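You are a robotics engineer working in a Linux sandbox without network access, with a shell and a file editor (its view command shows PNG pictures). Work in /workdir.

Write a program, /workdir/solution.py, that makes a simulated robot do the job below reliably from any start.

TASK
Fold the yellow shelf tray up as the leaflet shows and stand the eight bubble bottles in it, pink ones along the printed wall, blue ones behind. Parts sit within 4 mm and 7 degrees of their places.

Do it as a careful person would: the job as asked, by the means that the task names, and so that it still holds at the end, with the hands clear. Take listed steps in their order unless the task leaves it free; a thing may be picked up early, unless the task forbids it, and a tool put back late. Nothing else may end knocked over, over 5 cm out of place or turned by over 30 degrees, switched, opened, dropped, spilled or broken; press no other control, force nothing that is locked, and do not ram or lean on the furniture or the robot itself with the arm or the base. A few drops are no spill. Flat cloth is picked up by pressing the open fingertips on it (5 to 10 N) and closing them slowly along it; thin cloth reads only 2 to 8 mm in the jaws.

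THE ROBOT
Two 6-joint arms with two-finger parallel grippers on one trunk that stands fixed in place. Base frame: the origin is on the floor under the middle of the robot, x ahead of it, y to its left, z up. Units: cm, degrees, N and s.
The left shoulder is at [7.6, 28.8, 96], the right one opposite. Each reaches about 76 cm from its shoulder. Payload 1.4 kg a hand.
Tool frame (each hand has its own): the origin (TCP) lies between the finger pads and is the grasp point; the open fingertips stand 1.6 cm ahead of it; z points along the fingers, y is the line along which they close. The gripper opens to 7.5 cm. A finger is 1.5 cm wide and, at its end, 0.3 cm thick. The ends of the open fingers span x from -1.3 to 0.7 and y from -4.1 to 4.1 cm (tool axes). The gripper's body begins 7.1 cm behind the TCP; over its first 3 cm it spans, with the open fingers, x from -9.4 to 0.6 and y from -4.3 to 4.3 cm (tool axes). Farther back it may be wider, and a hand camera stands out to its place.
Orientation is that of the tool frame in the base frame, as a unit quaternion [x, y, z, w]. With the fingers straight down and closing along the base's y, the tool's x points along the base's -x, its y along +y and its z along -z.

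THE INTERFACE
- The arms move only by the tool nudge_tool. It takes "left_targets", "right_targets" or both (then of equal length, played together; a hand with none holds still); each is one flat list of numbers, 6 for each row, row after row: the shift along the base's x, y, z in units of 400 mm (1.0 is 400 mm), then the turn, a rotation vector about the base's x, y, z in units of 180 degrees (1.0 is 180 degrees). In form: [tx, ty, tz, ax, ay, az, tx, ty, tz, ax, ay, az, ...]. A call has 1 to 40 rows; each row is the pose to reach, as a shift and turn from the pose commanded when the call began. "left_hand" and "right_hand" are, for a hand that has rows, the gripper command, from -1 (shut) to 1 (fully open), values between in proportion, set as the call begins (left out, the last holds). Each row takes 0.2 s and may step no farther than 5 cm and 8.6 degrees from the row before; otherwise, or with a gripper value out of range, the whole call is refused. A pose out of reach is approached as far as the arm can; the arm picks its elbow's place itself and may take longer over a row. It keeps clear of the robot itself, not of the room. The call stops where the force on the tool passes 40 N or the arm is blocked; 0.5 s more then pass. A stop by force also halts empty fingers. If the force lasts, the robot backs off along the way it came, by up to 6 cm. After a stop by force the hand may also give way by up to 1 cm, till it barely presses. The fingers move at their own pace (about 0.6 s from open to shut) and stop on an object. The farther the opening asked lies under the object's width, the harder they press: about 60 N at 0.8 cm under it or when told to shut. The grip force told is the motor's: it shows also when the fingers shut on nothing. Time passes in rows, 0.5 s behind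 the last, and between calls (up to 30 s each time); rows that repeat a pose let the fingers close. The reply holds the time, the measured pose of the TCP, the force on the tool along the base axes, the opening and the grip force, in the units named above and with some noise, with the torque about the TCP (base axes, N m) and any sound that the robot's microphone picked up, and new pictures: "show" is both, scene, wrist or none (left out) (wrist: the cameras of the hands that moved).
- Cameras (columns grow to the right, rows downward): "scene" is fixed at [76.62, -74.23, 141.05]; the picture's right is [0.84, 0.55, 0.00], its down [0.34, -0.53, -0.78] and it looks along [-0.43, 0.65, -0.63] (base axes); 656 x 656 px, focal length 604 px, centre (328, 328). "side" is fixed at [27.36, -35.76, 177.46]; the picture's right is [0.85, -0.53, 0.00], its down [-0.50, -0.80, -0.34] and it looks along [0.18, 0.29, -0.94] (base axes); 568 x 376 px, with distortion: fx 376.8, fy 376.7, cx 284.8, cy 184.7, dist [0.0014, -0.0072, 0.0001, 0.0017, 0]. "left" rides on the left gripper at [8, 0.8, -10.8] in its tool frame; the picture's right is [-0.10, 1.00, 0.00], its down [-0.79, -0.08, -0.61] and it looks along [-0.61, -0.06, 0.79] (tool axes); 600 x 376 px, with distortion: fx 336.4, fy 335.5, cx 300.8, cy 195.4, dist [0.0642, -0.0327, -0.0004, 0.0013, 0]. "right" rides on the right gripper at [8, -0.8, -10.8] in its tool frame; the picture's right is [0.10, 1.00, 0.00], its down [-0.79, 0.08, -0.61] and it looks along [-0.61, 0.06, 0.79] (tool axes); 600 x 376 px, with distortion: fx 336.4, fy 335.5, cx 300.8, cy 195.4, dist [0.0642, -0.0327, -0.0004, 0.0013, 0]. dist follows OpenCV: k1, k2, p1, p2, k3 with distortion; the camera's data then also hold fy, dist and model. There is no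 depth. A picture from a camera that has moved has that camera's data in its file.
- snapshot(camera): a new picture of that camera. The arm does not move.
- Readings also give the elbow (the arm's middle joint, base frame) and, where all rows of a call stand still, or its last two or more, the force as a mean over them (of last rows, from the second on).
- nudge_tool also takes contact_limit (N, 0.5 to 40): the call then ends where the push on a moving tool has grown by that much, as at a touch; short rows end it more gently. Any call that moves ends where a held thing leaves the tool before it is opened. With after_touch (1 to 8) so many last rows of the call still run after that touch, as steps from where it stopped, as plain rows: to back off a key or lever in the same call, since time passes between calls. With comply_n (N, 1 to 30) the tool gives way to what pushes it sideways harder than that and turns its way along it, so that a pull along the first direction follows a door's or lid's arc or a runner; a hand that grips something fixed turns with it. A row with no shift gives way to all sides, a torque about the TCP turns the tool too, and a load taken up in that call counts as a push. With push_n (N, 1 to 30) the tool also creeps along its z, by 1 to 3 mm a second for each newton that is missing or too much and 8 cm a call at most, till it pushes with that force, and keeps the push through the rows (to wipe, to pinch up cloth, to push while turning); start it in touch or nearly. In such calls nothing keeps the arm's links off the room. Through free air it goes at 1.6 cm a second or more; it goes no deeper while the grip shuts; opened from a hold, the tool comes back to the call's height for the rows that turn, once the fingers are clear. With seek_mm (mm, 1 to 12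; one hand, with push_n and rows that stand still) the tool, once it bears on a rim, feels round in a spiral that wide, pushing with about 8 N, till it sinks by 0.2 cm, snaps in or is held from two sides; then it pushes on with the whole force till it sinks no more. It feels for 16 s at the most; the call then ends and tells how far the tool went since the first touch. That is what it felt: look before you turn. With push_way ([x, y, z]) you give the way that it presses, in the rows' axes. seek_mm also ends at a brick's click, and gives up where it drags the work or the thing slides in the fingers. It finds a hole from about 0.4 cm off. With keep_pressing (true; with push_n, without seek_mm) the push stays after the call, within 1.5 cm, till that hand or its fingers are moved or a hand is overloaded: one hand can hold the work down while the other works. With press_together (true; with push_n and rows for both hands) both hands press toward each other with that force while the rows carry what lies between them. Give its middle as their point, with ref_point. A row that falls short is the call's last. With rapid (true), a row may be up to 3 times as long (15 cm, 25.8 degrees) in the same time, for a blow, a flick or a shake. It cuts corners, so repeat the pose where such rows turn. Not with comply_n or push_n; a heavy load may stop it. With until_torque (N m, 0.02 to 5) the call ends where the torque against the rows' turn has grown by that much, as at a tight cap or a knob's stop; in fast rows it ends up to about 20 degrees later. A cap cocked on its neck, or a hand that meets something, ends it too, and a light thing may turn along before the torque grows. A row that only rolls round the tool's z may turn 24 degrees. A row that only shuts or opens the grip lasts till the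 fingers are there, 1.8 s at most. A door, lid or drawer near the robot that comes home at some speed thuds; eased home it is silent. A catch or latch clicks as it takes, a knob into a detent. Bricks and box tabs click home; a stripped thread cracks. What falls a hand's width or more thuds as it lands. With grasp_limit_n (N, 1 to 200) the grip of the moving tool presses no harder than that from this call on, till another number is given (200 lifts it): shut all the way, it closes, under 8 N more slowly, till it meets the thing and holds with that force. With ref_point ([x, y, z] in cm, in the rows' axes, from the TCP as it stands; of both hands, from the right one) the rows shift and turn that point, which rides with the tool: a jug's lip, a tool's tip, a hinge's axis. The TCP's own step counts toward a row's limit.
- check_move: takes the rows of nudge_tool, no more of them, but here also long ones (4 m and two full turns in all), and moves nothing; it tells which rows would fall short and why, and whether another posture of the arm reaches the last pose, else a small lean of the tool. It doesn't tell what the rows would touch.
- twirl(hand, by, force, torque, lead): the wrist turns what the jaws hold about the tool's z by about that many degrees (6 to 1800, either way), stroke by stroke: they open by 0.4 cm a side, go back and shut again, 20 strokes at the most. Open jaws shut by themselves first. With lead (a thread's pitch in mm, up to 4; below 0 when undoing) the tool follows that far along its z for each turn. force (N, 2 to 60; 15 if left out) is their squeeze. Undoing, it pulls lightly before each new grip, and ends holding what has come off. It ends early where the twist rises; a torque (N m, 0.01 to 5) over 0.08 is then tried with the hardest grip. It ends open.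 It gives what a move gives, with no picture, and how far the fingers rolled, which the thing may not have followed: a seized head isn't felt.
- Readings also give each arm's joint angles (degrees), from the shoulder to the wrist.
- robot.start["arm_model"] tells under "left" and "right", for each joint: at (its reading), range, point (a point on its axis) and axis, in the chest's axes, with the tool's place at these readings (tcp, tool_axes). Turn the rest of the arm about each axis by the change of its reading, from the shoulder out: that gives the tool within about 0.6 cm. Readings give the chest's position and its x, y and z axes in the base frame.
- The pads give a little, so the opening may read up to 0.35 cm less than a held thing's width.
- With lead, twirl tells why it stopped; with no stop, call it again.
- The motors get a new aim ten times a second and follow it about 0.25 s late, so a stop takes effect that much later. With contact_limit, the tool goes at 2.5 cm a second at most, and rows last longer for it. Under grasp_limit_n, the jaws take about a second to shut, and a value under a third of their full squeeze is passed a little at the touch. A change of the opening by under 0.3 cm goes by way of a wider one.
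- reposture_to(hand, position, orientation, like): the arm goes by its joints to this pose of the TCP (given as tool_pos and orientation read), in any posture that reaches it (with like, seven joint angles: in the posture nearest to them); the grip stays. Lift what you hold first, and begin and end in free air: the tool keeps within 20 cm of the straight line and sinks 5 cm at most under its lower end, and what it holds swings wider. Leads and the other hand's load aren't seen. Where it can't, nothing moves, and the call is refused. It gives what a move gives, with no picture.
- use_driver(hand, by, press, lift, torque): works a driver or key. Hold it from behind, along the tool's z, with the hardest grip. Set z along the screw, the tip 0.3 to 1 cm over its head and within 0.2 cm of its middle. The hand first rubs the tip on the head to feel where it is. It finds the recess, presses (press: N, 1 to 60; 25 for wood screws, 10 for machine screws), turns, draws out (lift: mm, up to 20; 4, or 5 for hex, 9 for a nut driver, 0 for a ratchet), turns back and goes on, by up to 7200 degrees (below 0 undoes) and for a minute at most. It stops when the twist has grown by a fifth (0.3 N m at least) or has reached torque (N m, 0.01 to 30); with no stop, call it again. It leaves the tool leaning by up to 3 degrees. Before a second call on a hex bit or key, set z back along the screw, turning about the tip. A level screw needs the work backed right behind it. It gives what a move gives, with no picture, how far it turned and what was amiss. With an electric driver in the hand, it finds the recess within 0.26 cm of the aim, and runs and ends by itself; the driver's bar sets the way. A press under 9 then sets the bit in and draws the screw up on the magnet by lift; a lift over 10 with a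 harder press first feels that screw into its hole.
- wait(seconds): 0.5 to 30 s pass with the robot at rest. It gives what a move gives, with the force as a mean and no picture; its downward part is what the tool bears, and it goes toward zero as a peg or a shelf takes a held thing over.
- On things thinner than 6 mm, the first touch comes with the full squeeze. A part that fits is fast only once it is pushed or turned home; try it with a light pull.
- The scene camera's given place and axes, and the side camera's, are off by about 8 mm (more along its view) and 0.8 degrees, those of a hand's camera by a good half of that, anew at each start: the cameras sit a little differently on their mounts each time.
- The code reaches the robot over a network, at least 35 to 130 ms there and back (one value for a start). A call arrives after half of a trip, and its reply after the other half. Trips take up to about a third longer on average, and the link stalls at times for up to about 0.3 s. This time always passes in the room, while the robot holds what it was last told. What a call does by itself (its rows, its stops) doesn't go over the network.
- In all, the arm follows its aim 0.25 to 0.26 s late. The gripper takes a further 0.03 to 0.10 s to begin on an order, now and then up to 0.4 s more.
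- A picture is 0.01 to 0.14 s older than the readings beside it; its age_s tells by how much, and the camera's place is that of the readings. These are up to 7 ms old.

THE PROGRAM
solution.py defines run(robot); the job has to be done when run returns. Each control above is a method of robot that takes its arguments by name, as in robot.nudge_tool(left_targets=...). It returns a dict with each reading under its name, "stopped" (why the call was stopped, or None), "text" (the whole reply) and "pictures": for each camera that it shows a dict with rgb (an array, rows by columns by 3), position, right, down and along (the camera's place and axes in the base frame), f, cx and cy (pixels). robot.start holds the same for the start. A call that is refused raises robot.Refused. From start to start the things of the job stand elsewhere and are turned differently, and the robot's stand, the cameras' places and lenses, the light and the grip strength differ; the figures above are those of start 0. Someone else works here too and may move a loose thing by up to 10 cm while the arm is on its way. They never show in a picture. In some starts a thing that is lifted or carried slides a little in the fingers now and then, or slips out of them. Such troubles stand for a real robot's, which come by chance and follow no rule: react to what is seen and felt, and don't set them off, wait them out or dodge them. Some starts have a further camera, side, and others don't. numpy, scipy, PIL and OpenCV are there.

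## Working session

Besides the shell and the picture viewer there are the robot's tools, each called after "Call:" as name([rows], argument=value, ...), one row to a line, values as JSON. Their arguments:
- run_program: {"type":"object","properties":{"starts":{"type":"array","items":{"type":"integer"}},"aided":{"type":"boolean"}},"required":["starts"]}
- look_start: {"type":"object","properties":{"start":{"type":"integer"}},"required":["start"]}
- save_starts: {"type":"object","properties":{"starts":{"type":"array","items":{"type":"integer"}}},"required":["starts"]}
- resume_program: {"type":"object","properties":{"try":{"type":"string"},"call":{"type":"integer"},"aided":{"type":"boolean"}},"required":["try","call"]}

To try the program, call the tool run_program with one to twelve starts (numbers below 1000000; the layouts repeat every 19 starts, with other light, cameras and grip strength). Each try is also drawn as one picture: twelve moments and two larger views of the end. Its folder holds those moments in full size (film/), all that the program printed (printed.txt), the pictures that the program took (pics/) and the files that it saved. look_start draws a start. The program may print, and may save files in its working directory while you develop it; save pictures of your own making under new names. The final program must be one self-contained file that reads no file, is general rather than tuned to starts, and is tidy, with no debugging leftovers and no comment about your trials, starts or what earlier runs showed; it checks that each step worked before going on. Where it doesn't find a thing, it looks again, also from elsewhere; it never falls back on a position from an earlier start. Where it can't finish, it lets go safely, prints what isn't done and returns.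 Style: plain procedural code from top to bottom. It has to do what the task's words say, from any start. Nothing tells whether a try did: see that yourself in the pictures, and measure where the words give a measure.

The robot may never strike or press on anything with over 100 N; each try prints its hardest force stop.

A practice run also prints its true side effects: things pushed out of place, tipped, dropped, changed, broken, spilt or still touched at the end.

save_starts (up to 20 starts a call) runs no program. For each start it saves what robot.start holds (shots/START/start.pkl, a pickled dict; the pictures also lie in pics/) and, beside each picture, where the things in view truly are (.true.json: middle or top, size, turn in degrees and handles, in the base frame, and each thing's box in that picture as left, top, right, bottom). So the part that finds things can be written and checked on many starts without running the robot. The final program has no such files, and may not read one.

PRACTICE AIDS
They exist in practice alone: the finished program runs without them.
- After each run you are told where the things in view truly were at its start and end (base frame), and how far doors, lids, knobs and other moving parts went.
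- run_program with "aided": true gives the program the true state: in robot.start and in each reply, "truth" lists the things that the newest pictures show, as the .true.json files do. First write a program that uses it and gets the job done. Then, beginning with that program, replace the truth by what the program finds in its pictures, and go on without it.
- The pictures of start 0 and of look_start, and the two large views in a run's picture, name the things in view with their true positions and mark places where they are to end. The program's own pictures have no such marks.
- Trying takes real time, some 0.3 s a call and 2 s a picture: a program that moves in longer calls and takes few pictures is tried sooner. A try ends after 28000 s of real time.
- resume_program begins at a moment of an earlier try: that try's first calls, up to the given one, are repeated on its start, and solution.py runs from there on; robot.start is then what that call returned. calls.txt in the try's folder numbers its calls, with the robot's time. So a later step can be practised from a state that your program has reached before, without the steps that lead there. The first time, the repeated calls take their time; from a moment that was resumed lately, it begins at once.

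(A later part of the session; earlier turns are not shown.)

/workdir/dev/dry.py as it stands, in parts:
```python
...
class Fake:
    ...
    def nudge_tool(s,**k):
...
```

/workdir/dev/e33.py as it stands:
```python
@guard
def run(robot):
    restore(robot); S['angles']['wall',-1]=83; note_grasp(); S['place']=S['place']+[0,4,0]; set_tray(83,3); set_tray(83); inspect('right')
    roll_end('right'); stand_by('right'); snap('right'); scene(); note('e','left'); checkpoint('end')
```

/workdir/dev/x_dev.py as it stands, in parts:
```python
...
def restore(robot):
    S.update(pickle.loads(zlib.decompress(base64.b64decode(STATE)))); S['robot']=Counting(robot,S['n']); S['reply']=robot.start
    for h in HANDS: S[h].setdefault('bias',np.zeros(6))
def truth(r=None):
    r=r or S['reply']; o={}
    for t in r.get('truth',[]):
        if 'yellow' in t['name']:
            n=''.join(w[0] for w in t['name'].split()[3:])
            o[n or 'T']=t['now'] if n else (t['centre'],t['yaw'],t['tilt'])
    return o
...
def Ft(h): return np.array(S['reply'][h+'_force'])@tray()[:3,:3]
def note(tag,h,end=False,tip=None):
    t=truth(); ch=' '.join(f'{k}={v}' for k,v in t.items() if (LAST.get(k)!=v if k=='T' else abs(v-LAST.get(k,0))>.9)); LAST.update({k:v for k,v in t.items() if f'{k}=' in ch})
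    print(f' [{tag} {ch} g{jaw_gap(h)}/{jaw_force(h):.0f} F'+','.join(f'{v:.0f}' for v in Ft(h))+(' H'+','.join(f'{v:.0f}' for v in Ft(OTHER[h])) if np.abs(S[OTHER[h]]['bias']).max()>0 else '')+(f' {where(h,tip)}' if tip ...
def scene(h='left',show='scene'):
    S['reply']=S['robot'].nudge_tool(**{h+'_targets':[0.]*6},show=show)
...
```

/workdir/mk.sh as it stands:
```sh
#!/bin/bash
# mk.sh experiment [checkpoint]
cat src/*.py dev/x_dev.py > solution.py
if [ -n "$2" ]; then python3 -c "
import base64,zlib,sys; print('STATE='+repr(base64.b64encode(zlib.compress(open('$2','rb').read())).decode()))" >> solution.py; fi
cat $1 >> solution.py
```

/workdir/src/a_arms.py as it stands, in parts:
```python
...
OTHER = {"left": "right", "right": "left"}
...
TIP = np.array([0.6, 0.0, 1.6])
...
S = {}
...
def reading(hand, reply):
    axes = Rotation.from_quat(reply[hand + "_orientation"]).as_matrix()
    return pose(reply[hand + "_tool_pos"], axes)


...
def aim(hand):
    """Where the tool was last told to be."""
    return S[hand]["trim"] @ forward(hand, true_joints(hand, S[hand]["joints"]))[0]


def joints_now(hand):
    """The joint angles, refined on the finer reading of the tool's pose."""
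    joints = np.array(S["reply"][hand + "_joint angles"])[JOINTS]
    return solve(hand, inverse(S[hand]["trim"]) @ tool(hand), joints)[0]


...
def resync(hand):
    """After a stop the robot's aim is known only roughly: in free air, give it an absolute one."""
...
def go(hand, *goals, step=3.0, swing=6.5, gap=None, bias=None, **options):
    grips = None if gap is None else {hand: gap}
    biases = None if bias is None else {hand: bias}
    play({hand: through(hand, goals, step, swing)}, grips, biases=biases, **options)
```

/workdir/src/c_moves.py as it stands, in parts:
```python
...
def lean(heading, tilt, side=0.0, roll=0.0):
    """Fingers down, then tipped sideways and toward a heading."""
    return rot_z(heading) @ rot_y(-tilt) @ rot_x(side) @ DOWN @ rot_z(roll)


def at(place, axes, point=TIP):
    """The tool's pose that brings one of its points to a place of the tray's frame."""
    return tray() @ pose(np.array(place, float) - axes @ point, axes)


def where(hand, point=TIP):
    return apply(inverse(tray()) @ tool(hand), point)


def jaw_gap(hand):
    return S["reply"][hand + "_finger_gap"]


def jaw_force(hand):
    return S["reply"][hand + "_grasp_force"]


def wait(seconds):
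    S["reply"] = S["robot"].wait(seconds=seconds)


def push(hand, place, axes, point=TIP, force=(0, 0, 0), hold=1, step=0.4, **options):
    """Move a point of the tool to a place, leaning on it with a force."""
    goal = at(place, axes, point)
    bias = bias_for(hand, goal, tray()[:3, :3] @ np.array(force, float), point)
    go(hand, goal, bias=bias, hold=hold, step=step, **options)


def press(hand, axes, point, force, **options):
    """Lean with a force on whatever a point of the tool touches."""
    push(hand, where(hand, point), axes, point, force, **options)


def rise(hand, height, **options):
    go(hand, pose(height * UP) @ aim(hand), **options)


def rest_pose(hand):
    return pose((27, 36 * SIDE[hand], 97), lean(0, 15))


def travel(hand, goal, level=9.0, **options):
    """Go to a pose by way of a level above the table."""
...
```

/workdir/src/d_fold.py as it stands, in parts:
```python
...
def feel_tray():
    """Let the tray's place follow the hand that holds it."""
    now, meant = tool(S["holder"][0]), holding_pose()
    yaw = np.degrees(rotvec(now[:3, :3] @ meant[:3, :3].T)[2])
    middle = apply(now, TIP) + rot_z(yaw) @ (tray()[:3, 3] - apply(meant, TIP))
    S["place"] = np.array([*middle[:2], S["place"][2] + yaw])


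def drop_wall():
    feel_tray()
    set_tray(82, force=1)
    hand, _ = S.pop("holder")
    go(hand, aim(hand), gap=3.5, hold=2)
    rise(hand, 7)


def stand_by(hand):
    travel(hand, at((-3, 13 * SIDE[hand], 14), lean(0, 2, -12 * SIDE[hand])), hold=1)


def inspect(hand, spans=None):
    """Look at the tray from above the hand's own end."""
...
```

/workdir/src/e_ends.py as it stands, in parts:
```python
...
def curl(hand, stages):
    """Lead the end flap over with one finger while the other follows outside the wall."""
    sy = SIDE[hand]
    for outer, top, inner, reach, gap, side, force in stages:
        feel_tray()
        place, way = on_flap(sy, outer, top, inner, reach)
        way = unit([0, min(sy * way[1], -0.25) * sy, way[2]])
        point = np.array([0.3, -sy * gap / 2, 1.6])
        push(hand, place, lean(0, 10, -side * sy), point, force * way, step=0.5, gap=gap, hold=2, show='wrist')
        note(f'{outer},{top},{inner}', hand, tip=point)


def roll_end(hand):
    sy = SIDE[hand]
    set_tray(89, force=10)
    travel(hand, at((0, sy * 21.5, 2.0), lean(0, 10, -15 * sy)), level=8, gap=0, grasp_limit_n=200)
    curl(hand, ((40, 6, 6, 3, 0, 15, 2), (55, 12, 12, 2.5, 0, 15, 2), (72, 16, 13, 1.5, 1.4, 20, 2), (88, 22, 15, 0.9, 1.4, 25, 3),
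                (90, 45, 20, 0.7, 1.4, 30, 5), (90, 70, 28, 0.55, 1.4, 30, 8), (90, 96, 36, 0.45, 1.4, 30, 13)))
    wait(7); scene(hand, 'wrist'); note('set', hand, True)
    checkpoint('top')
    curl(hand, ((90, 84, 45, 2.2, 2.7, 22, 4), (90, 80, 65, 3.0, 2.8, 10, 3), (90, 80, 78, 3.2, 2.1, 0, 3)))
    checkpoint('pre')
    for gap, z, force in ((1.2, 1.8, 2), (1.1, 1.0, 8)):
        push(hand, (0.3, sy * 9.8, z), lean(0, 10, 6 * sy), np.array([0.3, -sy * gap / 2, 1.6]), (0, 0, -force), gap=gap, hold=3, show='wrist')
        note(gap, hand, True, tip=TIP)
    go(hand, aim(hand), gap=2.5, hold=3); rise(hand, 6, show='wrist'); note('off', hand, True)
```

Call:
resume_program(try="069_start12", call=265, aided=true)

```text
start 12: the program ran to its end; ended at 541 s after 25 calls; force stops 0; side effects: shelf tray front is still touched; picture: runs/076_start12/film.png
truly, at the start (base frame, cm): yellow shelf tray middle [41.3, 5.9, 74.1], turned -96.0 degrees; small bubble bottle middle [30.9, 36.8, 79.9], turned -14.0 degrees; small bubble bottle middle [32.9, -22.4, 79.9], turned -9.0 degrees; small bubble bottle middle [32.3, 43.9, 79.9], turned 5.0 degrees; small bubble bottle middle [36.4, -37.4, 79.9], turned 78.0 degrees; small bubble bottle middle [43.8, -26.0, 79.9], turned 88.0 degrees; small bubble bottle middle [38.5, 32.4, 79.9], turned 24.0 degrees; small bubble bottle middle [57.7, -31.5, 79.9], turned -5.0 degrees; small bubble bottle middle [56.7, 45.2, 79.9], turned 160.0 degrees; yellow shelf tray left front ear middle [35.0, 19.3, 74.1], turned to -0.0 degrees (shut 90.0, open 0.0); yellow shelf tray right front ear middle [32.2, -5.7, 74.1], turned to 0.0 degrees (shut 90.0, open 0.0); yellow shelf tray right inner wall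 middle [39.2, -12.5, 74.1], turned to -0.0 degrees (shut 90.0, open 0.0); yellow shelf tray right wall top middle [39.5, -9.8, 74.1], turned to -0.0 degrees (shut 90.0, open 0.0); yellow shelf tray left outer wall middle [42.8, 18.9, 74.1], turned to 0.0 degrees (shut 90.0, open 0.0); yellow shelf tray left wall top middle [43.1, 21.6, 74.1], turned to -0.0 degrees (shut 90.0, open 0.0); yellow shelf tray right outer wall middle [39.8, -7.0, 74.1], turned to 0.0 degrees (shut 90.0, open 0.0)
truly, at the end (base frame, cm): yellow shelf tray middle [43.2, 3.9, 74.2], turned -92.0 degrees; small bubble bottle middle [30.9, 36.8, 79.9], turned -14.0 degrees; small bubble bottle middle [32.9, -22.4, 79.9], turned -9.0 degrees; small bubble bottle middle [32.3, 43.9, 79.9], turned 5.0 degrees; small bubble bottle middle [36.4, -37.4, 79.9], turned 78.0 degrees; small bubble bottle middle [43.8, -26.0, 79.9], turned 85.0 degrees; small bubble bottle middle [38.5, 32.4, 79.9], turned 24.0 degrees; small bubble bottle middle [57.7, -31.5, 79.9], turned -5.0 degrees; small bubble bottle middle [56.7, 45.2, 79.9], turned 160.0 degrees; yellow shelf tray front wall middle [37.8, 4.1, 76.6], turned to 90.4 degrees (shut 90.0, open 0.0); yellow shelf tray left front ear middle [40.5, 14.1, 76.5], turned to 90.9 degrees (shut 90.0, open 0.0); yellow shelf tray right inner wall middle [42.7, -10.9, 80.8], turned to 1.3 degrees (shut 90.0, open 0.0); yellow shelf tray left back ear middle [47.1, 13.7, 76.8], turned to 96.7 degrees (shut 90.0, open 0.0); yellow shelf tray left outer wall middle [43.7, 16.9, 74.2], turned to 0.5 degrees (shut 90.0, open 0.0); yellow shelf tray right wall top middle [42.8, -9.8, 78.3], turned to 13.1 degrees (shut 90.0, open 0.0); yellow shelf tray back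 wall middle [49.1, 3.7, 76.6], turned to 80.2 degrees (shut 90.0, open 0.0)
truly, parts that move: yellow shelf tray left front ear turns from 90 (shut) to 0 (open) degrees: -0 at the start, -0 to 91 on the way, 90.9 at the end; yellow shelf tray right front ear turns from 90 (shut) to 0 (open) degrees: 0 at the start, 0 to 115.6 on the way, 91.8 at the end; yellow shelf tray right inner wall turns from 90 (shut) to 0 (open) degrees: -0 at the start, -0 to 12.7 on the way, 1.3 at the end; yellow shelf tray right wall top turns from 90 (shut) to 0 (open) degrees: -0 at the start, -0 to 31.5 on the way, 13.1 at the end; yellow shelf tray left outer wall turns from 90 (shut) to 0 (open) degrees: 0 at the start, 0 to 0.5 on the way, 0.5 at the end; yellow shelf tray left wall top turns from 90 (shut) to 0 (open) degrees: -0 at the start, -0 to -0 on the way, -0 at the end; yellow shelf tray right outer wall turns from 90 (shut) to 0 (open) degrees: 0 at the start, 0 to 91.6 on the way, 90.6 at the end; yellow shelf tray front wall turns from 90 (shut) to 0 (open) degrees: 83.1 at the start, 82.2 to 90.4 on the way, 90.4 at the end

 look269 0.74 [43.04  4.02 -2.  ] [-0.06  0.82  1.  ] 
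 [40,6,6 T=([43.1, 3.4, 74.1], -93.0, 0) riw=12.7 fw=90.2 rwt=13.3 lfe=91.0 row=31.8 rfe=86.3 rbe=97.8 g0.0/44 F-0,-6,4 H-1,0,8 [  0.39 -17.48   5.87]] [55,12,12 riw=9.9 rwt=10.9 row=58.5 rfe=87.3 g0.0/45 F-2,-2,1 H-1,-0,8 [  0.31 -14.08   7.46]] [72,16,13 riw=5.4 rwt=6.6 row=75.7 rfe=88.5 g1.41/0 F0,-1,1 H-0,1,8 [  0.06 -12.05   7.35]] [88,22,15 riw=3.9 rwt=5.3 row=90.5 rfe=90.1 g1.41/0 F0,-1,1 H-1,0,8 [ -0.12 -10.27   6.54]] [90,45,20 riw=2.3 rwt=3.9 g1.37/0 F-1,-4,4 H-1,0,7 [ -0.26 -10.33   5.58]] [90,70,28 rwt=1.3 riw=1.3 rfe=91.9 g1.41/0 F-2,-5,3 H-0,-1,7 [ -0.36 -10.3    4.79]] [90,96,36 rfe=89.5 g1.41/0 F-0,-2,1 H-0,-0,7 [ -0.56 -10.4    3.92]] [set  g1.41/0 F0,-1,2 H-0,-0,8]

checkpoint top call 280
 [90,84,45 T=([43.1, 3.7, 74.1], -93.0, 0) rfe=94.4 g2.63/0 F-3,-9,6 H-0,3,10 [ -0.55 -10.     3.3 ]] [90,80,65 T=([43.1, 3.8, 74.1], -92.0, 0) rwt=8.2 row=91.4 riw=6.9 rfe=112.5 g2.7/0 F-2,-11,8 H0,3,10 [ -0.46 -10.07   2.84]] [90,80,78 rwt=15.8 riw=9.7 rfe=113.9 g2.04/0 F-2,-11,12 H-0,3,11 [ -0.39 -10.55   2.79]]
checkpoint pre call 283
 [1.2 rwt=21.7 rfe=111.5 riw=8.0 g1.18/0 F-2,-5,7 H-1,1,10 [ -0.58 -11.68   2.31]]
 [1.1 rwt=26.7 rfe=109.5 riw=5.7 g1.04/0 F1,-6,12 H0,3,10 [ -0.68 -12.12   1.49]]
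 [off T=([43.2, 3.9, 74.2], -92.0, 0) riw=3.2 rwt=17.6 rfe=91.8 g2.52/0 F0,-1,-0 H-0,2,12]
 [e riw=1.3 lbe=96.7 rwt=13.1 bw=80.2 g0.22/58 F1,2,11]
checkpoint end call 290
```

```bash
cd /workdir && python3 - <<'E'
p='src/e_ends.py'; s=open(p).read()
a=s.index('    curl(hand, ((40'); b=s.index('    wait(7); scene(hand')
s=s[:a]+'''    curl(hand, ((40, 6, 6, 3, 0, 15, 2), (55, 12, 12, 3, 0, 15, 2), (72, 20, 20, 3, 1.5, 20, 3), (84, 30, 30, 3, 3, 20, 3),
                (86, 38, 38, 3, 4.5, 20, 4), (86, 48, 44, 3, 4.5, 20, 5), (88, 62, 52, 3, 4.0, 20, 5),
                (90, 75, 48, 1.8, 2.6, 24, 7), (90, 88, 42, 0.9, 1.7, 28, 10), (90, 98, 36, 0.45, 1.3, 30, 14)))
'''+s[b:]
s=s.replace("note(f'{outer},{top},{inner}', hand, tip=point)","note(f'{outer},{top},{inner}', hand, tip=point) if top > 60 else 0")
open(p,'w').write(s)
E
./mk.sh dev/e33.py runs/069_start12/ck_crease.pkl
```

```text
(no output)
```

Call:
resume_program(try="069_start12", call=265, aided=true)

```text
start 12: the program ran to its end; ended at 547 s after 28 calls; force stops 0; side effects: shelf tray front is still touched; picture: runs/077_start12/film.png
truly, at the start (base frame, cm): yellow shelf tray middle [41.3, 5.9, 74.1], turned -96.0 degrees; small bubble bottle middle [30.9, 36.8, 79.9], turned -14.0 degrees; small bubble bottle middle [32.9, -22.4, 79.9], turned -9.0 degrees; small bubble bottle middle [32.3, 43.9, 79.9], turned 5.0 degrees; small bubble bottle middle [36.4, -37.4, 79.9], turned 78.0 degrees; small bubble bottle middle [43.8, -26.0, 79.9], turned 88.0 degrees; small bubble bottle middle [38.5, 32.4, 79.9], turned 24.0 degrees; small bubble bottle middle [57.7, -31.5, 79.9], turned -5.0 degrees; small bubble bottle middle [56.7, 45.2, 79.9], turned 160.0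 degrees; yellow shelf tray left front ear middle [35.0, 19.3, 74.1], turned to -0.0 degrees (shut 90.0, open 0.0); yellow shelf tray right front ear middle [32.2, -5.7, 74.1], turned to 0.0 degrees (shut 90.0, open 0.0); yellow shelf tray right inner wall middle [39.2, -12.5, 74.1], turned to -0.0 degrees (shut 90.0, open 0.0); yellow shelf tray right wall top middle [39.5, -9.8, 74.1], turned to -0.0 degrees (shut 90.0, open 0.0); yellow shelf tray left outer wall middle [42.8, 18.9, 74.1], turned to 0.0 degrees (shut 90.0, open 0.0); yellow shelf tray left wall top middle [43.1, 21.6, 74.1], turned to -0.0 degrees (shut 90.0, open 0.0); yellow shelf tray right outer wall middle [39.8, -7.0, 74.1], turned to 0.0 degrees (shut 90.0, open 0.0)
truly, at the end (base frame, cm): yellow shelf tray middle [43.1, 3.4, 74.1], turned -93.0 degrees; small bubble bottle middle [30.9, 36.8, 79.9], turned -14.0 degrees; small bubble bottle middle [32.9, -22.4, 79.9], turned -9.0 degrees; small bubble bottle middle [32.3, 43.9, 79.9], turned 5.0 degrees; small bubble bottle middle [36.4, -37.4, 79.9], turned 78.0 degrees; small bubble bottle middle [43.8, -26.0, 79.9], turned 88.0 degrees; small bubble bottle middle [38.5, 32.4, 79.9], turned 24.0 degrees; small bubble bottle middle [57.7, -31.5, 79.9], turned -5.0 degrees; small bubble bottle middle [56.7, 45.2, 79.9], turned 160.0 degrees; yellow shelf tray front wall middle [37.7, 3.7, 76.6], turned to 91.0 degrees (shut 90.0, open 0.0); yellow shelf tray left front ear middle [40.6, 13.7, 76.4], turned to 91.0 degrees (shut 90.0, open 0.0); yellow shelf tray right inner wall middle [42.5, -8.0, 79.9], turned to 52.9 degrees (shut 90.0, open 0.0); yellow shelf tray left back ear middle [47.1, 13.2, 76.8], turned to 96.7 degrees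 (shut 90.0, open 0.0); yellow shelf tray left outer wall middle [43.8, 16.4, 74.2], turned to 0.6 degrees (shut 90.0, open 0.0); yellow shelf tray right wall top middle [42.4, -10.0, 78.4], turned to 43.7 degrees (shut 90.0, open 0.0); yellow shelf tray back wall middle [48.9, 3.1, 76.6], turned to 81.8 degrees (shut 90.0, open 0.0)
truly, parts that move: yellow shelf tray left front ear turns from 90 (shut) to 0 (open) degrees: -0 at the start, -0 to 91 on the way, 91 at the end; yellow shelf tray right front ear turns from 90 (shut) to 0 (open) degrees: 0 at the start, 0 to 94.4 on the way, 87.8 at the end; yellow shelf tray right inner wall turns from 90 (shut) to 0 (open) degrees: -0 at the start, -0 to 93.7 on the way, 52.9 at the end; yellow shelf tray right wall top turns from 90 (shut) to 0 (open) degrees: -0 at the start, -0 to 79.2 on the way, 43.7 at the end; yellow shelf tray left outer wall turns from 90 (shut) to 0 (open) degrees: 0 at the start, 0 to 0.6 on the way, 0.6 at the end; yellow shelf tray left wall top turns from 90 (shut) to 0 (open) degrees: -0 at the start, -0 to -0 on the way, -0 at the end; yellow shelf tray right outer wall turns from 90 (shut) to 0 (open) degrees: 0 at the start, 0 to 90.7 on the way, 59.2 at the end; yellow shelf tray front wall turns from 90 (shut) to 0 (open) degrees: 83.1 at the start, 82.2 to 91.3 on the way, 91 at the end

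 look269 0.75 [43.07  4.03 -2.09] [-0.03  0.83  0.91] 
 [88,62,52 T=([43.1, 3.5, 74.1], -93.0, 0) rwt=78.1 riw=20.0 row=90.6 rfe=90.1 fw=91.1 rbe=98.5 lfe=91.0 g4.0/0 F-0,-2,5 H-1,1,8 [-0.21 -7.29  4.7 ]] [90,75,48 riw=33.5 rbe=96.0 g2.66/4 F2,1,7 H0,0,7 [-0.02 -8.    4.44]] [90,88,42 rwt=79.2 row=87.6 riw=63.2 rbe=89.0 g1.74/5 F2,2,4 H-1,0,8 [ 0.08 -8.96  4.24]] [90,98,36 T=([43.1, 3.4, 74.2], -93.0, 0) rwt=77.2 riw=76.3 g1.52/14 F0,4,0 H-1,-2,7 [ 0.15 -9.3   4.18]] [set T=([43.1, 3.4, 74.1], -93.0, 0) g1.52/14 F1,3,1 H-0,-1,9]

checkpoint top call 283
 [90,84,45 rwt=67.1 riw=60.1 g2.7/1 F-2,-1,2 H-0,-1,8 [-0.13 -7.95  3.96]] [90,80,65 rwt=69.9 riw=67.7 row=90.3 rbe=92.0 g2.77/0 F-1,-2,3 H-0,0,8 [ 0.1 -7.6  3.1]] [90,80,78 rwt=76.8 riw=78.3 g2.07/2 F1,-1,2 H-1,0,9 [ 0.16 -8.21  2.51]]
checkpoint pre call 286
 [1.2 rwt=75.0 riw=93.0 rbe=92.9 rfe=94.4 g1.44/22 F-2,-3,9 H0,-1,7 [-0.05 -9.6   2.34]]
 [1.1  g1.44/21 F1,-1,26 H0,0,7 [-0.26 -9.76  2.11]]
 [off T=([43.1, 3.4, 74.2], -93.0, 0) riw=55.5 rwt=45.5 row=59.2 rbe=89.1 rfe=87.8 g2.44/0 F0,0,0 H0,-1,7]
 [e T=([43.1, 3.4, 74.1], -93.0, 0) riw=52.9 lbe=96.7 rwt=43.7 bw=81.8 g0.22/58 F-0,0,8]
checkpoint end call 293
```

```bash
cd /workdir && cat > dev/e35.py <<'E'
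def full(h,tag):
    o={}
    scene(h,'wrist'); o.update(truth())
    if 'riw' not in o: scene(OTHER[h],'wrist'); o.update(truth())
    print(' |',tag,[o.get(k) for k in('row','rwt','riw')],jaw_gap(h),round(jaw_force(h)),Ft(h).round(0),where(h)[1:],end='')
    return o.get('rwt',0)
@guard
def run(robot):
    restore(robot); hand='right'; sy=-1
    push(hand,(0.3,sy*9.9,3.2),lean(0,10),gap=1.5,hold=3); full(hand,'in')
    for side,out,lim in ((7,3,8),(0,6,8),(-3,0,8),(0,0,30),(7,3,30)):
        ax=lean(0,10,side*sy); print('\nside',side,out,lim)
        y=10.2+side*.03
        push(hand,(0.3,sy*y,3.2),ax,gap=1.4,hold=2)
        push(hand,(0.3,sy*y,3.2),ax,force=(0,sy*out,0),gap=0,grasp_limit_n=lim,hold=8); full(hand,'clamp')
        for z in (2.2,1.2):
            push(hand,(0.3,sy*(y+(3.2-z)*side/57),z),ax,force=(0,sy*out,-jaw_force(hand)*.9),hold=3); top=full(hand,z)
        press(hand,ax,TIP,(0,0,0),gap=1.5,hold=3)
        if top>74: break
    go(hand,aim(hand),gap=2.5, hold=3); rise(hand, 6); full(hand,'off'); scene(); print(truth())
E
./mk.sh dev/e35.py runs/072_start12/ck_pre.pkl
```

```text
(no output)
```

Call:
resume_program(try="072_start12", call=281, aided=true)

```text
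start 12: the program ran to its end; ended at 549 s after 17 calls; force stops 1, the hardest at 44 N; side effects: shelf tray front is still touched; shelf tray right side is still touched; shelf tray right inner is still touched; picture: runs/078_start12/film.png
truly, at the start (base frame, cm): yellow shelf tray middle [41.3, 5.9, 74.1], turned -96.0 degrees; small bubble bottle middle [30.9, 36.8, 79.9], turned -14.0 degrees; small bubble bottle middle [32.9, -22.4, 79.9], turned -9.0 degrees; small bubble bottle middle [32.3, 43.9, 79.9], turned 5.0 degrees; small bubble bottle middle [36.4, -37.4, 79.9], turned 78.0 degrees; small bubble bottle middle [43.8, -26.0, 79.9], turned 88.0 degrees; small bubble bottle middle [38.5, 32.4, 79.9], turned 24.0 degrees; small bubble bottle middle [57.7, -31.5, 79.9], turned -5.0 degrees; small bubble bottle middle [56.7, 45.2, 79.9], turned 160.0 degrees; yellow shelf tray left front ear middle [35.0, 19.3, 74.1], turned to -0.0 degrees (shut 90.0, open 0.0); yellow shelf tray right front ear middle [32.2, -5.7, 74.1], turned to 0.0 degrees (shut 90.0, open 0.0); yellow shelf tray right inner wall middle [39.2, -12.5, 74.1], turned to -0.0 degrees (shut 90.0, open 0.0); yellow shelf tray right wall top middle [39.5, -9.8, 74.1], turned to -0.0 degrees (shut 90.0, open 0.0); yellow shelf tray left outer wall middle [42.8, 18.9, 74.1], turned to 0.0 degrees (shut 90.0, open 0.0); yellow shelf tray left wall top middle [43.1, 21.6, 74.1], turned to -0.0 degrees (shut 90.0, open 0.0); yellow shelf tray right outer wall middle [39.8, -7.0, 74.1], turned to 0.0 degrees (shut 90.0, open 0.0)
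truly, at the end (base frame, cm): yellow shelf tray middle [43.1, 2.7, 74.1], turned -94.0 degrees; small bubble bottle middle [30.9, 36.8, 79.9], turned -14.0 degrees; small bubble bottle middle [32.9, -22.4, 79.9], turned -9.0 degrees; small bubble bottle middle [32.3, 43.9, 79.9], turned 5.0 degrees; small bubble bottle middle [36.4, -37.4, 79.9], turned 78.0 degrees; small bubble bottle middle [43.8, -26.0, 79.9], turned 87.0 degrees; small bubble bottle middle [38.5, 32.4, 79.9], turned 24.0 degrees; small bubble bottle middle [57.7, -31.5, 79.9], turned -5.0 degrees; small bubble bottle middle [56.7, 45.2, 79.9], turned 160.0 degrees; yellow shelf tray right wall top middle [42.4, -7.5, 79.2], turned to 71.4 degrees (shut 90.0, open 0.0); yellow shelf tray right inner wall middle [42.4, -7.2, 76.9], turned to 108.7 degrees (shut 90.0, open 0.0); yellow shelf tray right outer wall middle [42.3, -7.8, 76.6], turned to 90.5 degrees (shut 90.0, open 0.0); yellow shelf tray right front ear middle [39.3, -7.3, 76.4], turned to 89.9 degrees (shut 90.0, open 0.0); yellow shelf tray right back ear middle [45.8, -7.8, 76.8], turned to 90.0 degrees (shut 90.0, open 0.0); yellow shelf tray front wall middle [37.8, 3.1, 76.6], turned to 91.0 degrees (shut 90.0, open 0.0); yellow shelf tray left front ear middle [40.9, 13.0, 76.4], turned to 90.9 degrees (shut 90.0, open 0.0)
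truly, parts that move: yellow shelf tray left front ear turns from 90 (shut) to 0 (open) degrees: -0 at the start, -0 to 91 on the way, 90.9 at the end; yellow shelf tray right front ear turns from 90 (shut) to 0 (open) degrees: 0 at the start, 0 to 89.9 on the way, 89.9 at the end; yellow shelf tray right inner wall turns from 90 (shut) to 0 (open) degrees: -0 at the start, -0 to 113 on the way, 108.7 at the end; yellow shelf tray right wall top turns from 90 (shut) to 0 (open) degrees: -0 at the start, -0 to 76.4 on the way, 71.4 at the end; yellow shelf tray left outer wall turns from 90 (shut) to 0 (open) degrees: 0 at the start, 0 to 0 on the way, 0 at the end; yellow shelf tray left wall top turns from 90 (shut) to 0 (open) degrees: -0 at the start, -0 to -0 on the way, -0 at the end; yellow shelf tray right outer wall turns from 90 (shut) to 0 (open) degrees: 0 at the start, 0 to 90.5 on the way, 90.5 at the end; yellow shelf tray right back ear turns from 90 (shut) to 0 (open) degrees: 89.1 at the start, 89.1 to 90 on the way, 90 at the end

  STOP call 282 stopped in row 5 (right hand): the held thing left the tool; the commanded pose is now the measured one
 | in [88.6, 64.2, 99.3] 1.52 2 [-1. -0. -1.] [-9.89  3.07]
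side 7 3 8
 | clamp [90.0, 69.2, 110.8] 1.04 6 [-1.  2.  1.] [-10.45   3.25] | 2.2 [90.4, 70.3, 109.7] 1.07 8 [-1.  2. 10.] [-10.47   2.48] | 1.2 [90.5, 72.6, 107.6] 1.11 7 [-1.  3. 10.] [-10.47   1.33]
side 0 6 8
 | clamp [90.1, 66.9, 113.0] 0.85 39 [1. 5. 1.] [-10.8    2.95] | 2.2 [90.5, 68.5, 111.5] 0.89 39 [-0.  5. 35.] [-10.64   2.14]
  STOP call 298 stopped in row 3 (right hand): the force on the tool passed its limit at 44 N (the readings are from after the stop); the commanded pose is now the measured one
TROUBLE stopped in row 3 (right hand): the force on the tool passed its limit at 44 N (the readings are from after the stop); the commanded pose is now the measured one
```

```bash
cd /workdir && cat > dev/e35.py <<'E'
def full(h,tag):
    o={}
    scene(h,'wrist'); o.update(truth())
    if 'riw' not in o: scene(OTHER[h],'wrist'); o.update(truth())
    print(' |',tag,[o.get(k) for k in('row','rwt','riw')],jaw_gap(h),round(jaw_force(h)),Ft(h).round(0),where(h)[1:],end='')
    return o.get('rwt',0)
@guard
def run(robot):
    restore(robot); hand='right'; sy=-1
    push(hand,(0.3,sy*9.9,3.2),lean(0,10),gap=1.5,hold=3); full(hand,'in')
    for side,out,lim in ((5,0,3),(0,0,3),(5,0,2)):
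        ax=lean(0,10,side*sy); print('\nside',side,out,lim)
        y=10.15+side*.03
        push(hand,(0.3,sy*y,3.2),ax,gap=1.4,hold=2)
        push(hand,(0.3,sy*y,3.2),ax,force=(0,sy*out,0),gap=0,grasp_limit_n=lim,hold=8); full(hand,'clamp')
        for z in (2.2,1.0):
            push(hand,(0.3,sy*(y+(3.2-z)*side/57),z),ax,force=(0,sy*out,-jaw_force(hand)),hold=3,step=.2); top=full(hand,z)
        go(hand,aim(hand),gap=1.5,hold=3); top=full(hand,'open')
        if jaw_force(hand)<1 and top>70: break
    go(hand,aim(hand),gap=2.5, hold=3); rise(hand, 6); full(hand,'off')
    if top>70:
        ax=lean(0,10)
        travel(hand,at((0.3,sy*10.0,6.2),ax),level=7,gap=0,grasp_limit_n=200)
        for f in (6,14,22):
            push(hand,(0.3,sy*10.0,5.2),ax,force=(0,0,-f),hold=3); full(hand,f)
        wait(5); rise(hand,2); full(hand,'off')
    scene(); print(truth())
E
./mk.sh dev/e35.py runs/072_start12/ck_pre.pkl
```

```text
(no output)
```

Call:
resume_program(try="072_start12", call=281, aided=true)

```text
start 12: the program ran to its end; ended at 538 s after 9 calls; force stops 1, the hardest at 42 N; side effects: shelf tray front is still touched; shelf tray right side is still touched; shelf tray right inner is still touched; picture: runs/079_start12/film.png
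truly, at the start (base frame, cm): yellow shelf tray middle [41.3, 5.9, 74.1], turned -96.0 degrees; small bubble bottle middle [30.9, 36.8, 79.9], turned -14.0 degrees; small bubble bottle middle [32.9, -22.4, 79.9], turned -9.0 degrees; small bubble bottle middle [32.3, 43.9, 79.9], turned 5.0 degrees; small bubble bottle middle [36.4, -37.4, 79.9], turned 78.0 degrees; small bubble bottle middle [43.8, -26.0, 79.9], turned 88.0 degrees; small bubble bottle middle [38.5, 32.4, 79.9], turned 24.0 degrees; small bubble bottle middle [57.7, -31.5, 79.9], turned -5.0 degrees; small bubble bottle middle [56.7, 45.2, 79.9], turned 160.0 degrees; yellow shelf tray left front ear middle [35.0, 19.3, 74.1], turned to -0.0 degrees (shut 90.0, open 0.0); yellow shelf tray right front ear middle [32.2, -5.7, 74.1], turned to 0.0 degrees (shut 90.0, open 0.0); yellow shelf tray right inner wall middle [39.2, -12.5, 74.1], turned to -0.0 degrees (shut 90.0, open 0.0); yellow shelf tray right wall top middle [39.5, -9.8, 74.1], turned to -0.0 degrees (shut 90.0, open 0.0); yellow shelf tray left outer wall middle [42.8, 18.9, 74.1], turned to 0.0 degrees (shut 90.0, open 0.0); yellow shelf tray left wall top middle [43.1, 21.6, 74.1], turned to -0.0 degrees (shut 90.0, open 0.0); yellow shelf tray right outer wall middle [39.8, -7.0, 74.1], turned to 0.0 degrees (shut 90.0, open 0.0)
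truly, at the end (base frame, cm): yellow shelf tray middle [43.5, 3.2, 74.1], turned -93.0 degrees; small bubble bottle middle [30.9, 36.8, 79.9], turned -14.0 degrees; small bubble bottle middle [32.9, -22.4, 79.9], turned -9.0 degrees; small bubble bottle middle [32.3, 43.9, 79.9], turned 5.0 degrees; small bubble bottle middle [36.4, -37.4, 79.9], turned 78.0 degrees; small bubble bottle middle [43.8, -26.0, 79.9], turned 87.0 degrees; small bubble bottle middle [38.5, 32.4, 79.9], turned 24.0 degrees; small bubble bottle middle [57.7, -31.5, 79.9], turned -5.0 degrees; small bubble bottle middle [56.7, 45.2, 79.9], turned 160.0 degrees; yellow shelf tray right wall top middle [42.9, -6.9, 79.1], turned to 74.2 degrees (shut 90.0, open 0.0); yellow shelf tray right inner wall middle [42.9, -6.6, 76.8], turned to 106.0 degrees (shut 90.0, open 0.0); yellow shelf tray right outer wall middle [42.9, -7.2, 76.6], turned to 90.5 degrees (shut 90.0, open 0.0); yellow shelf tray right front ear middle [39.8, -6.8, 76.4], turned to 89.9 degrees (shut 90.0, open 0.0); yellow shelf tray right back ear middle [46.3, -7.1, 76.8], turned to 90.0 degrees (shut 90.0, open 0.0); yellow shelf tray front wall middle [38.1, 3.6, 76.6], turned to 90.9 degrees (shut 90.0, open 0.0); yellow shelf tray left front ear middle [41.0, 13.6, 76.4], turned to 90.9 degrees (shut 90.0, open 0.0)
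truly, parts that move: yellow shelf tray left front ear turns from 90 (shut) to 0 (open) degrees: -0 at the start, -0 to 91 on the way, 90.9 at the end; yellow shelf tray right front ear turns from 90 (shut) to 0 (open) degrees: 0 at the start, 0 to 90 on the way, 89.9 at the end; yellow shelf tray right inner wall turns from 90 (shut) to 0 (open) degrees: -0 at the start, -0 to 112 on the way, 106 at the end; yellow shelf tray right wall top turns from 90 (shut) to 0 (open) degrees: -0 at the start, -0 to 76.4 on the way, 74.2 at the end; yellow shelf tray left outer wall turns from 90 (shut) to 0 (open) degrees: 0 at the start, 0 to 0 on the way, 0 at the end; yellow shelf tray left wall top turns from 90 (shut) to 0 (open) degrees: -0 at the start, -0 to -0 on the way, -0 at the end; yellow shelf tray right outer wall turns from 90 (shut) to 0 (open) degrees: 0 at the start, 0 to 90.5 on the way, 90.5 at the end; yellow shelf tray right back ear turns from 90 (shut) to 0 (open) degrees: 89.1 at the start, 89.1 to 90 on the way, 90 at the end

  STOP call 282 stopped in row 5 (right hand): the held thing left the tool; the commanded pose is now the measured one
 | in [88.6, 64.7, 98.5] 1.55 3 [-1. -1. -2.] [-9.95  3.18]
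side 5 0 3
 | clamp [89.1, 67.4, 102.2] 1.37 3 [-2. -2. -1.] [-10.12   3.27] | 2.2 [90.5, 67.9, 112.0] 0.93 33 [-4. -3.  9.] [-10.2    2.65]
  STOP call 290 stopped in row 8 (right hand): the force on the tool passed its limit at 42 N (the readings are from after the stop); the commanded pose is now the measured one
TROUBLE stopped in row 8 (right hand): the force on the tool passed its limit at 42 N (the readings are from after the stop); the commanded pose is now the measured one
```

```bash
cd /workdir && cat >> dev/x_dev.py <<'E'
def adrift(h):
    S[h].update(bias=np.zeros(6),command=reading(h,S['reply']),adrift=True); S[h]['joints']=joints_now(h)
def full(h,tag):
    o={}; e='r' if h=='right' else 'l'
    scene(h,'wrist'); o.update(truth())
    if e+'iw' not in o: scene(OTHER[h],'wrist'); o.update(truth())
    print(' |',tag,[o.get(k) for k in(e+'ow',e+'wt',e+'iw')],jaw_gap(h),round(jaw_force(h)),Ft(h).round(0),where(h)[1:],end='')
    return o.get(e+'wt',0)
E
cat > dev/e36.py <<'E'
@guard
def run(robot):
    restore(robot); hand='right'; sy=-1; adrift(hand); full(hand,'now')
    go(hand,aim(hand),gap=2.5, hold=3,grasp_limit_n=200); full(hand,'open'); rise(hand, 6); top=full(hand,'off'); print()
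    feel_tray()
    if top>70:
        ax=lean(0,10)
        travel(hand,at((0.3,sy*10.0,6.2),ax),level=7,gap=0,grasp_limit_n=200)
        for f in (3,6,10,16,24):
            push(hand,(0.3,sy*10.0,5.3),ax,force=(0,0,-f),hold=3); full(hand,f)
        wait(5); rise(hand,2); full(hand,'off')
    scene(); print(truth())
E
./mk.sh dev/e36.py runs/072_start12/ck_pre.pkl
```

```text
(no output)
```

Call:
resume_program(try="079_start12", call=290, aided=true)

```text
start 12: the program ran to its end; ended at 565 s after 22 calls; force stops 1, the hardest at 42 N; side effects: shelf tray front is still touched; picture: runs/080_start12/film.png
truly, at the start (base frame, cm): yellow shelf tray middle [41.3, 5.9, 74.1], turned -96.0 degrees; small bubble bottle middle [30.9, 36.8, 79.9], turned -14.0 degrees; small bubble bottle middle [32.9, -22.4, 79.9], turned -9.0 degrees; small bubble bottle middle [32.3, 43.9, 79.9], turned 5.0 degrees; small bubble bottle middle [36.4, -37.4, 79.9], turned 78.0 degrees; small bubble bottle middle [43.8, -26.0, 79.9], turned 88.0 degrees; small bubble bottle middle [38.5, 32.4, 79.9], turned 24.0 degrees; small bubble bottle middle [57.7, -31.5, 79.9], turned -5.0 degrees; small bubble bottle middle [56.7, 45.2, 79.9], turned 160.0 degrees; yellow shelf tray left front ear middle [35.0, 19.3, 74.1], turned to -0.0 degrees (shut 90.0, open 0.0); yellow shelf tray right front ear middle [32.2, -5.7, 74.1], turned to 0.0 degrees (shut 90.0, open 0.0); yellow shelf tray right inner wall middle [39.2, -12.5, 74.1], turned to -0.0 degrees (shut 90.0, open 0.0); yellow shelf tray right wall top middle [39.5, -9.8, 74.1], turned to -0.0 degrees (shut 90.0, open 0.0); yellow shelf tray left outer wall middle [42.8, 18.9, 74.1], turned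 to 0.0 degrees (shut 90.0, open 0.0); yellow shelf tray left wall top middle [43.1, 21.6, 74.1], turned to -0.0 degrees (shut 90.0, open 0.0); yellow shelf tray right outer wall middle [39.8, -7.0, 74.1], turned to 0.0 degrees (shut 90.0, open 0.0)
truly, at the end (base frame, cm): yellow shelf tray middle [43.5, 3.2, 74.1], turned -93.0 degrees; small bubble bottle middle [30.9, 36.8, 79.9], turned -14.0 degrees; small bubble bottle middle [32.9, -22.4, 79.9], turned -9.0 degrees; small bubble bottle middle [32.3, 43.9, 79.9], turned 5.0 degrees; small bubble bottle middle [36.4, -37.4, 79.9], turned 78.0 degrees; small bubble bottle middle [43.8, -26.0, 79.9], turned 87.0 degrees; small bubble bottle middle [38.5, 32.4, 79.9], turned 24.0 degrees; small bubble bottle middle [57.7, -31.5, 79.9], turned -5.0 degrees; small bubble bottle middle [56.7, 45.2, 79.9], turned 160.0 degrees; yellow shelf tray right wall top middle [42.9, -7.0, 79.1], turned to 79.9 degrees (shut 90.0, open 0.0); yellow shelf tray front wall middle [38.1, 3.6, 76.6], turned to 90.9 degrees (shut 90.0, open 0.0); yellow shelf tray right inner wall middle [42.9, -6.6, 76.8], turned to 99.2 degrees (shut 90.0, open 0.0); yellow shelf tray left front ear middle [41.1, 13.6, 76.4], turned to 90.9 degrees (shut 90.0, open 0.0); yellow shelf tray right outer wall middle [42.9, -7.3, 76.6], turned to 89.5 degrees (shut 90.0, open 0.0); yellow shelf tray right back ear middle [46.3, -7.1, 76.7], turned to 89.6 degrees (shut 90.0, open 0.0); yellow shelf tray right front ear middle [39.9, -6.8, 76.4], turned to 89.5 degrees (shut 90.0, open 0.0)
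truly, parts that move: yellow shelf tray left front ear turns from 90 (shut) to 0 (open) degrees: -0 at the start, -0 to 91 on the way, 90.9 at the end; yellow shelf tray right front ear turns from 90 (shut) to 0 (open) degrees: 0 at the start, 0 to 90 on the way, 89.5 at the end; yellow shelf tray right inner wall turns from 90 (shut) to 0 (open) degrees: -0 at the start, -0 to 112 on the way, 99.2 at the end; yellow shelf tray right wall top turns from 90 (shut) to 0 (open) degrees: -0 at the start, -0 to 80.2 on the way, 79.9 at the end; yellow shelf tray left outer wall turns from 90 (shut) to 0 (open) degrees: 0 at the start, 0 to 0 on the way, 0 at the end; yellow shelf tray left wall top turns from 90 (shut) to 0 (open) degrees: -0 at the start, -0 to -0 on the way, -0 at the end; yellow shelf tray right outer wall turns from 90 (shut) to 0 (open) degrees: 0 at the start, 0 to 90.5 on the way, 89.5 at the end; yellow shelf tray right back ear turns from 90 (shut) to 0 (open) degrees: 89.1 at the start, 89.1 to 90 on the way, 89.6 at the end
 | now [90.5, 74.2, 106.0] 1.0 6 [0. 1. 7.] [-10.26   2.17] | open [89.7, 73.2, 105.6] 2.52 0 [-2. -2.  0.] [-10.45   1.75] | off [89.7, 73.2, 105.6] 2.52 0 [-0. -1. -0.] [-10.45   7.21]
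 | 3 [89.7, 73.2, 105.6] 0.0 44 [-2. -1.  0.] [-10.07   5.34] | 6 [89.7, 73.2, 105.6] 0.0 44 [-0.  1.  2.] [-10.19   5.2 ] | 10 [89.7, 73.2, 105.6] 0.0 44 [-1. -1.  5.] [-10.22   5.11] | 16 [89.7, 73.4, 105.5] 0.0 44 [-2. -2. 10.] [-10.14   5.15] | 24 [89.6, 76.8, 102.1] 0.0 44 [-2. -1. 21.] [-10.12   5.19] | off [89.5, 80.0, 99.0] 0.0 45 [-0. -0. -1.] [-10.13   6.99]{'T': ([43.5, 3.2, 74.1], -93.0, 0), 'rwt': 79.9, 'fw': 90.9, 'riw': 99.2, 'lfe': 90.9, 'row': 89.5, 'rbe': 89.6, 'rfe': 89.5}
```

```bash
cd /workdir && tail -2 runs/080_start12/calls.txt; cat > dev/e36.py <<'E'
@guard
def run(robot):
    restore(robot); hand='right'; sy=-1; adrift(hand); feel_tray()
    ax=lean(0,10)
    travel(hand,at((0.3,sy*10.0,6.2),ax),level=7,gap=0,grasp_limit_n=200)
    for y,f in ((10,10),(10,26),(10,32),(10,38)):
        push(hand,(0.3,sy*y,5.2),ax,force=(0,0,-f),hold=3); full(hand,f); wait(3); full(hand,'w')
    rise(hand,2); full(hand,'off'); wait(10); full(hand,'later')
    drop_wall(); go('left',rest_pose('left')); stand_by('right'); scene('right','both'); print(truth())
E
./mk.sh dev/e36.py runs/072_start12/ck_pre.pkl
```

```text
311 564.2 s nudge_tool
312 565.0 s nudge_tool
```

Call:
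resume_program(try="080_start12", call=312, aided=true)

```text
start 12: the program ran to its end; ended at 617 s after 29 calls; force stops 1, the hardest at 42 N; side effects: none; picture: runs/081_start12/film.png
truly, at the start (base frame, cm): yellow shelf tray middle [41.3, 5.9, 74.1], turned -96.0 degrees; small bubble bottle middle [30.9, 36.8, 79.9], turned -14.0 degrees; small bubble bottle middle [32.9, -22.4, 79.9], turned -9.0 degrees; small bubble bottle middle [32.3, 43.9, 79.9], turned 5.0 degrees; small bubble bottle middle [36.4, -37.4, 79.9], turned 78.0 degrees; small bubble bottle middle [43.8, -26.0, 79.9], turned 88.0 degrees; small bubble bottle middle [38.5, 32.4, 79.9], turned 24.0 degrees; small bubble bottle middle [57.7, -31.5, 79.9], turned -5.0 degrees; small bubble bottle middle [56.7, 45.2, 79.9], turned 160.0 degrees; yellow shelf tray left front ear middle [35.0, 19.3, 74.1], turned to -0.0 degrees (shut 90.0, open 0.0); yellow shelf tray right front ear middle [32.2, -5.7, 74.1], turned to 0.0 degrees (shut 90.0, open 0.0); yellow shelf tray right inner wall middle [39.2, -12.5, 74.1], turned to -0.0 degrees (shut 90.0, open 0.0); yellow shelf tray right wall top middle [39.5, -9.8, 74.1], turned to -0.0 degrees (shut 90.0, open 0.0); yellow shelf tray left outer wall middle [42.8, 18.9, 74.1], turned to 0.0 degrees (shut 90.0, open 0.0); yellow shelf tray left wall top middle [43.1, 21.6, 74.1], turned to -0.0 degrees (shut 90.0, open 0.0); yellow shelf tray right outer wall middle [39.8, -7.0, 74.1], turned to 0.0 degrees (shut 90.0, open 0.0)
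truly, at the end (base frame, cm): yellow shelf tray middle [44.2, 1.8, 74.1], turned -95.0 degrees; small bubble bottle middle [30.9, 36.8, 79.9], turned -14.0 degrees; small bubble bottle middle [32.9, -22.4, 79.9], turned -9.0 degrees; small bubble bottle middle [32.3, 43.9, 79.9], turned 5.0 degrees; small bubble bottle middle [36.4, -37.4, 79.9], turned 78.0 degrees; small bubble bottle middle [43.8, -26.0, 79.9], turned 87.0 degrees; small bubble bottle middle [38.5, 32.4, 79.9], turned 24.0 degrees; small bubble bottle middle [57.7, -31.5, 79.9], turned -5.0 degrees; small bubble bottle middle [56.7, 45.2, 79.9], turned 160.0 degrees; yellow shelf tray right wall top middle [43.4, -8.4, 79.1], turned to 78.7 degrees (shut 90.0, open 0.0); yellow shelf tray right front ear middle [40.1, -8.1, 76.7], turned to 89.4 degrees (shut 90.0, open 0.0); yellow shelf tray right inner wall middle [43.5, -8.0, 76.8], turned to 100.3 degrees (shut 90.0, open 0.0); yellow shelf tray right outer wall middle [43.4, -8.7, 76.6], turned to 89.5 degrees (shut 90.0, open 0.0); yellow shelf tray right back ear middle [46.8, -8.7, 76.7], turned to 89.5 degrees (shut 90.0, open 0.0); yellow shelf tray front wall middle [38.5, 2.2, 76.6], turned to 83.6 degrees (shut 90.0, open 0.0); yellow shelf tray back wall middle [50.0, 1.3, 76.6], turned to 83.1 degrees (shut 90.0, open 0.0)
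truly, parts that move: yellow shelf tray left front ear turns from 90 (shut) to 0 (open) degrees: -0 at the start, -0 to 90.9 on the way, 90.9 at the end; yellow shelf tray right front ear turns from 90 (shut) to 0 (open) degrees: 0 at the start, 0 to 90 on the way, 89.4 at the end; yellow shelf tray right inner wall turns from 90 (shut) to 0 (open) degrees: -0 at the start, -0 to 106 on the way, 100.3 at the end; yellow shelf tray right wall top turns from 90 (shut) to 0 (open) degrees: -0 at the start, -0 to 80.2 on the way, 78.7 at the end; yellow shelf tray left outer wall turns from 90 (shut) to 0 (open) degrees: 0 at the start, 0 to 0 on the way, 0 at the end; yellow shelf tray left wall top turns from 90 (shut) to 0 (open) degrees: -0 at the start, -0 to -0 on the way, -0 at the end; yellow shelf tray right outer wall turns from 90 (shut) to 0 (open) degrees: 0 at the start, 0 to 90.5 on the way, 89.5 at the end; yellow shelf tray right back ear turns from 90 (shut) to 0 (open) degrees: 90 at the start, 89.4 to 90 on the way, 89.5 at the end
 | 10 [89.5, 79.5, 99.5] 0.0 44 [1. 1. 9.] [-10.31   5.04] | w [89.5, 79.5, 99.5] 0.0 44 [1. 0. 8.] [-10.29   5.04] | 26 [89.5, 79.1, 99.9] 0.0 44 [ 1.  1. 24.] [-10.28   5.01] | w [89.5, 79.1, 99.9] 0.0 44 [ 1.  0. 23.] [-10.27   5.01] | 32 [89.5, 79.1, 99.9] 0.0 44 [-1. -1. 29.] [-10.29   4.94] | w [89.5, 79.1, 99.9] 0.0 45 [-1. -1. 28.] [-10.29   4.94] | 38 [89.5, 79.1, 99.9] 0.0 44 [-1. -1. 28.] [-10.34   4.78] | w [89.5, 79.1, 99.9] 0.0 45 [ 1.  0. 29.] [-10.34   4.79] | off [89.5, 78.8, 100.2] 0.0 44 [ 2.  1. -1.] [-10.01   7.07] | later [89.5, 78.8, 100.2] 0.0 44 [ 2.  1. -0.] [-10.02   7.12]{'T': ([44.2, 1.8, 74.1], -95.0, 0), 'rwt': 78.7, 'rfe': 89.4, 'riw': 100.3, 'row': 89.5, 'rbe': 89.5, 'fw': 83.6, 'bw': 83.1}
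```

```bash
cd /workdir && tail -9 runs/080_start12/calls.txt; cat > dev/e36.py <<'E'
@guard
def run(robot):
    restore(robot); hand='right'; sy=-1
    print(robot.start['text'][-300:])
    for i in range(3):
        S['reply']=S['robot'].nudge_tool(left_targets=[0.]*60,show='wrist'); print(truth().get('riw'),[k for k in S['reply'] if not k.startswith(('left','right'))])
    scene('right','wrist')
    print([t for t in S['reply']['truth'] if 'inner' in t['name'] or t['name']=='yellow shelf tray'])
    adrift(hand); feel_tray(); rise(hand,3); resync(hand); S['angles'].update({('outer',-1):89.5,('top',-1):79,('inner',-1):100}); inspect(hand)
    ax=lean(0,10)
    for x,y in ((2.8,9.7),(-2.8,9.7)):
        travel(hand,at((x,sy*y,6.2),ax),level=7,gap=0,grasp_limit_n=200)
        push(hand,(x,sy*y,5.2),ax,force=(0,0,-10),hold=1)
        push(hand,(x,sy*y,5.2),ax,force=(0,0,-32),hold=12); full(hand,y); rise(hand,2); full(hand,'off')
E
./mk.sh dev/e36.py runs/072_start12/ck_pre.pkl
```

```text
304 552.9 s nudge_tool
305 554.3 s nudge_tool
306 555.0 s nudge_tool
307 556.4 s nudge_tool
308 557.1 s nudge_tool
309 562.7 s wait
310 563.5 s nudge_tool
311 564.2 s nudge_tool
312 565.0 s nudge_tool
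```

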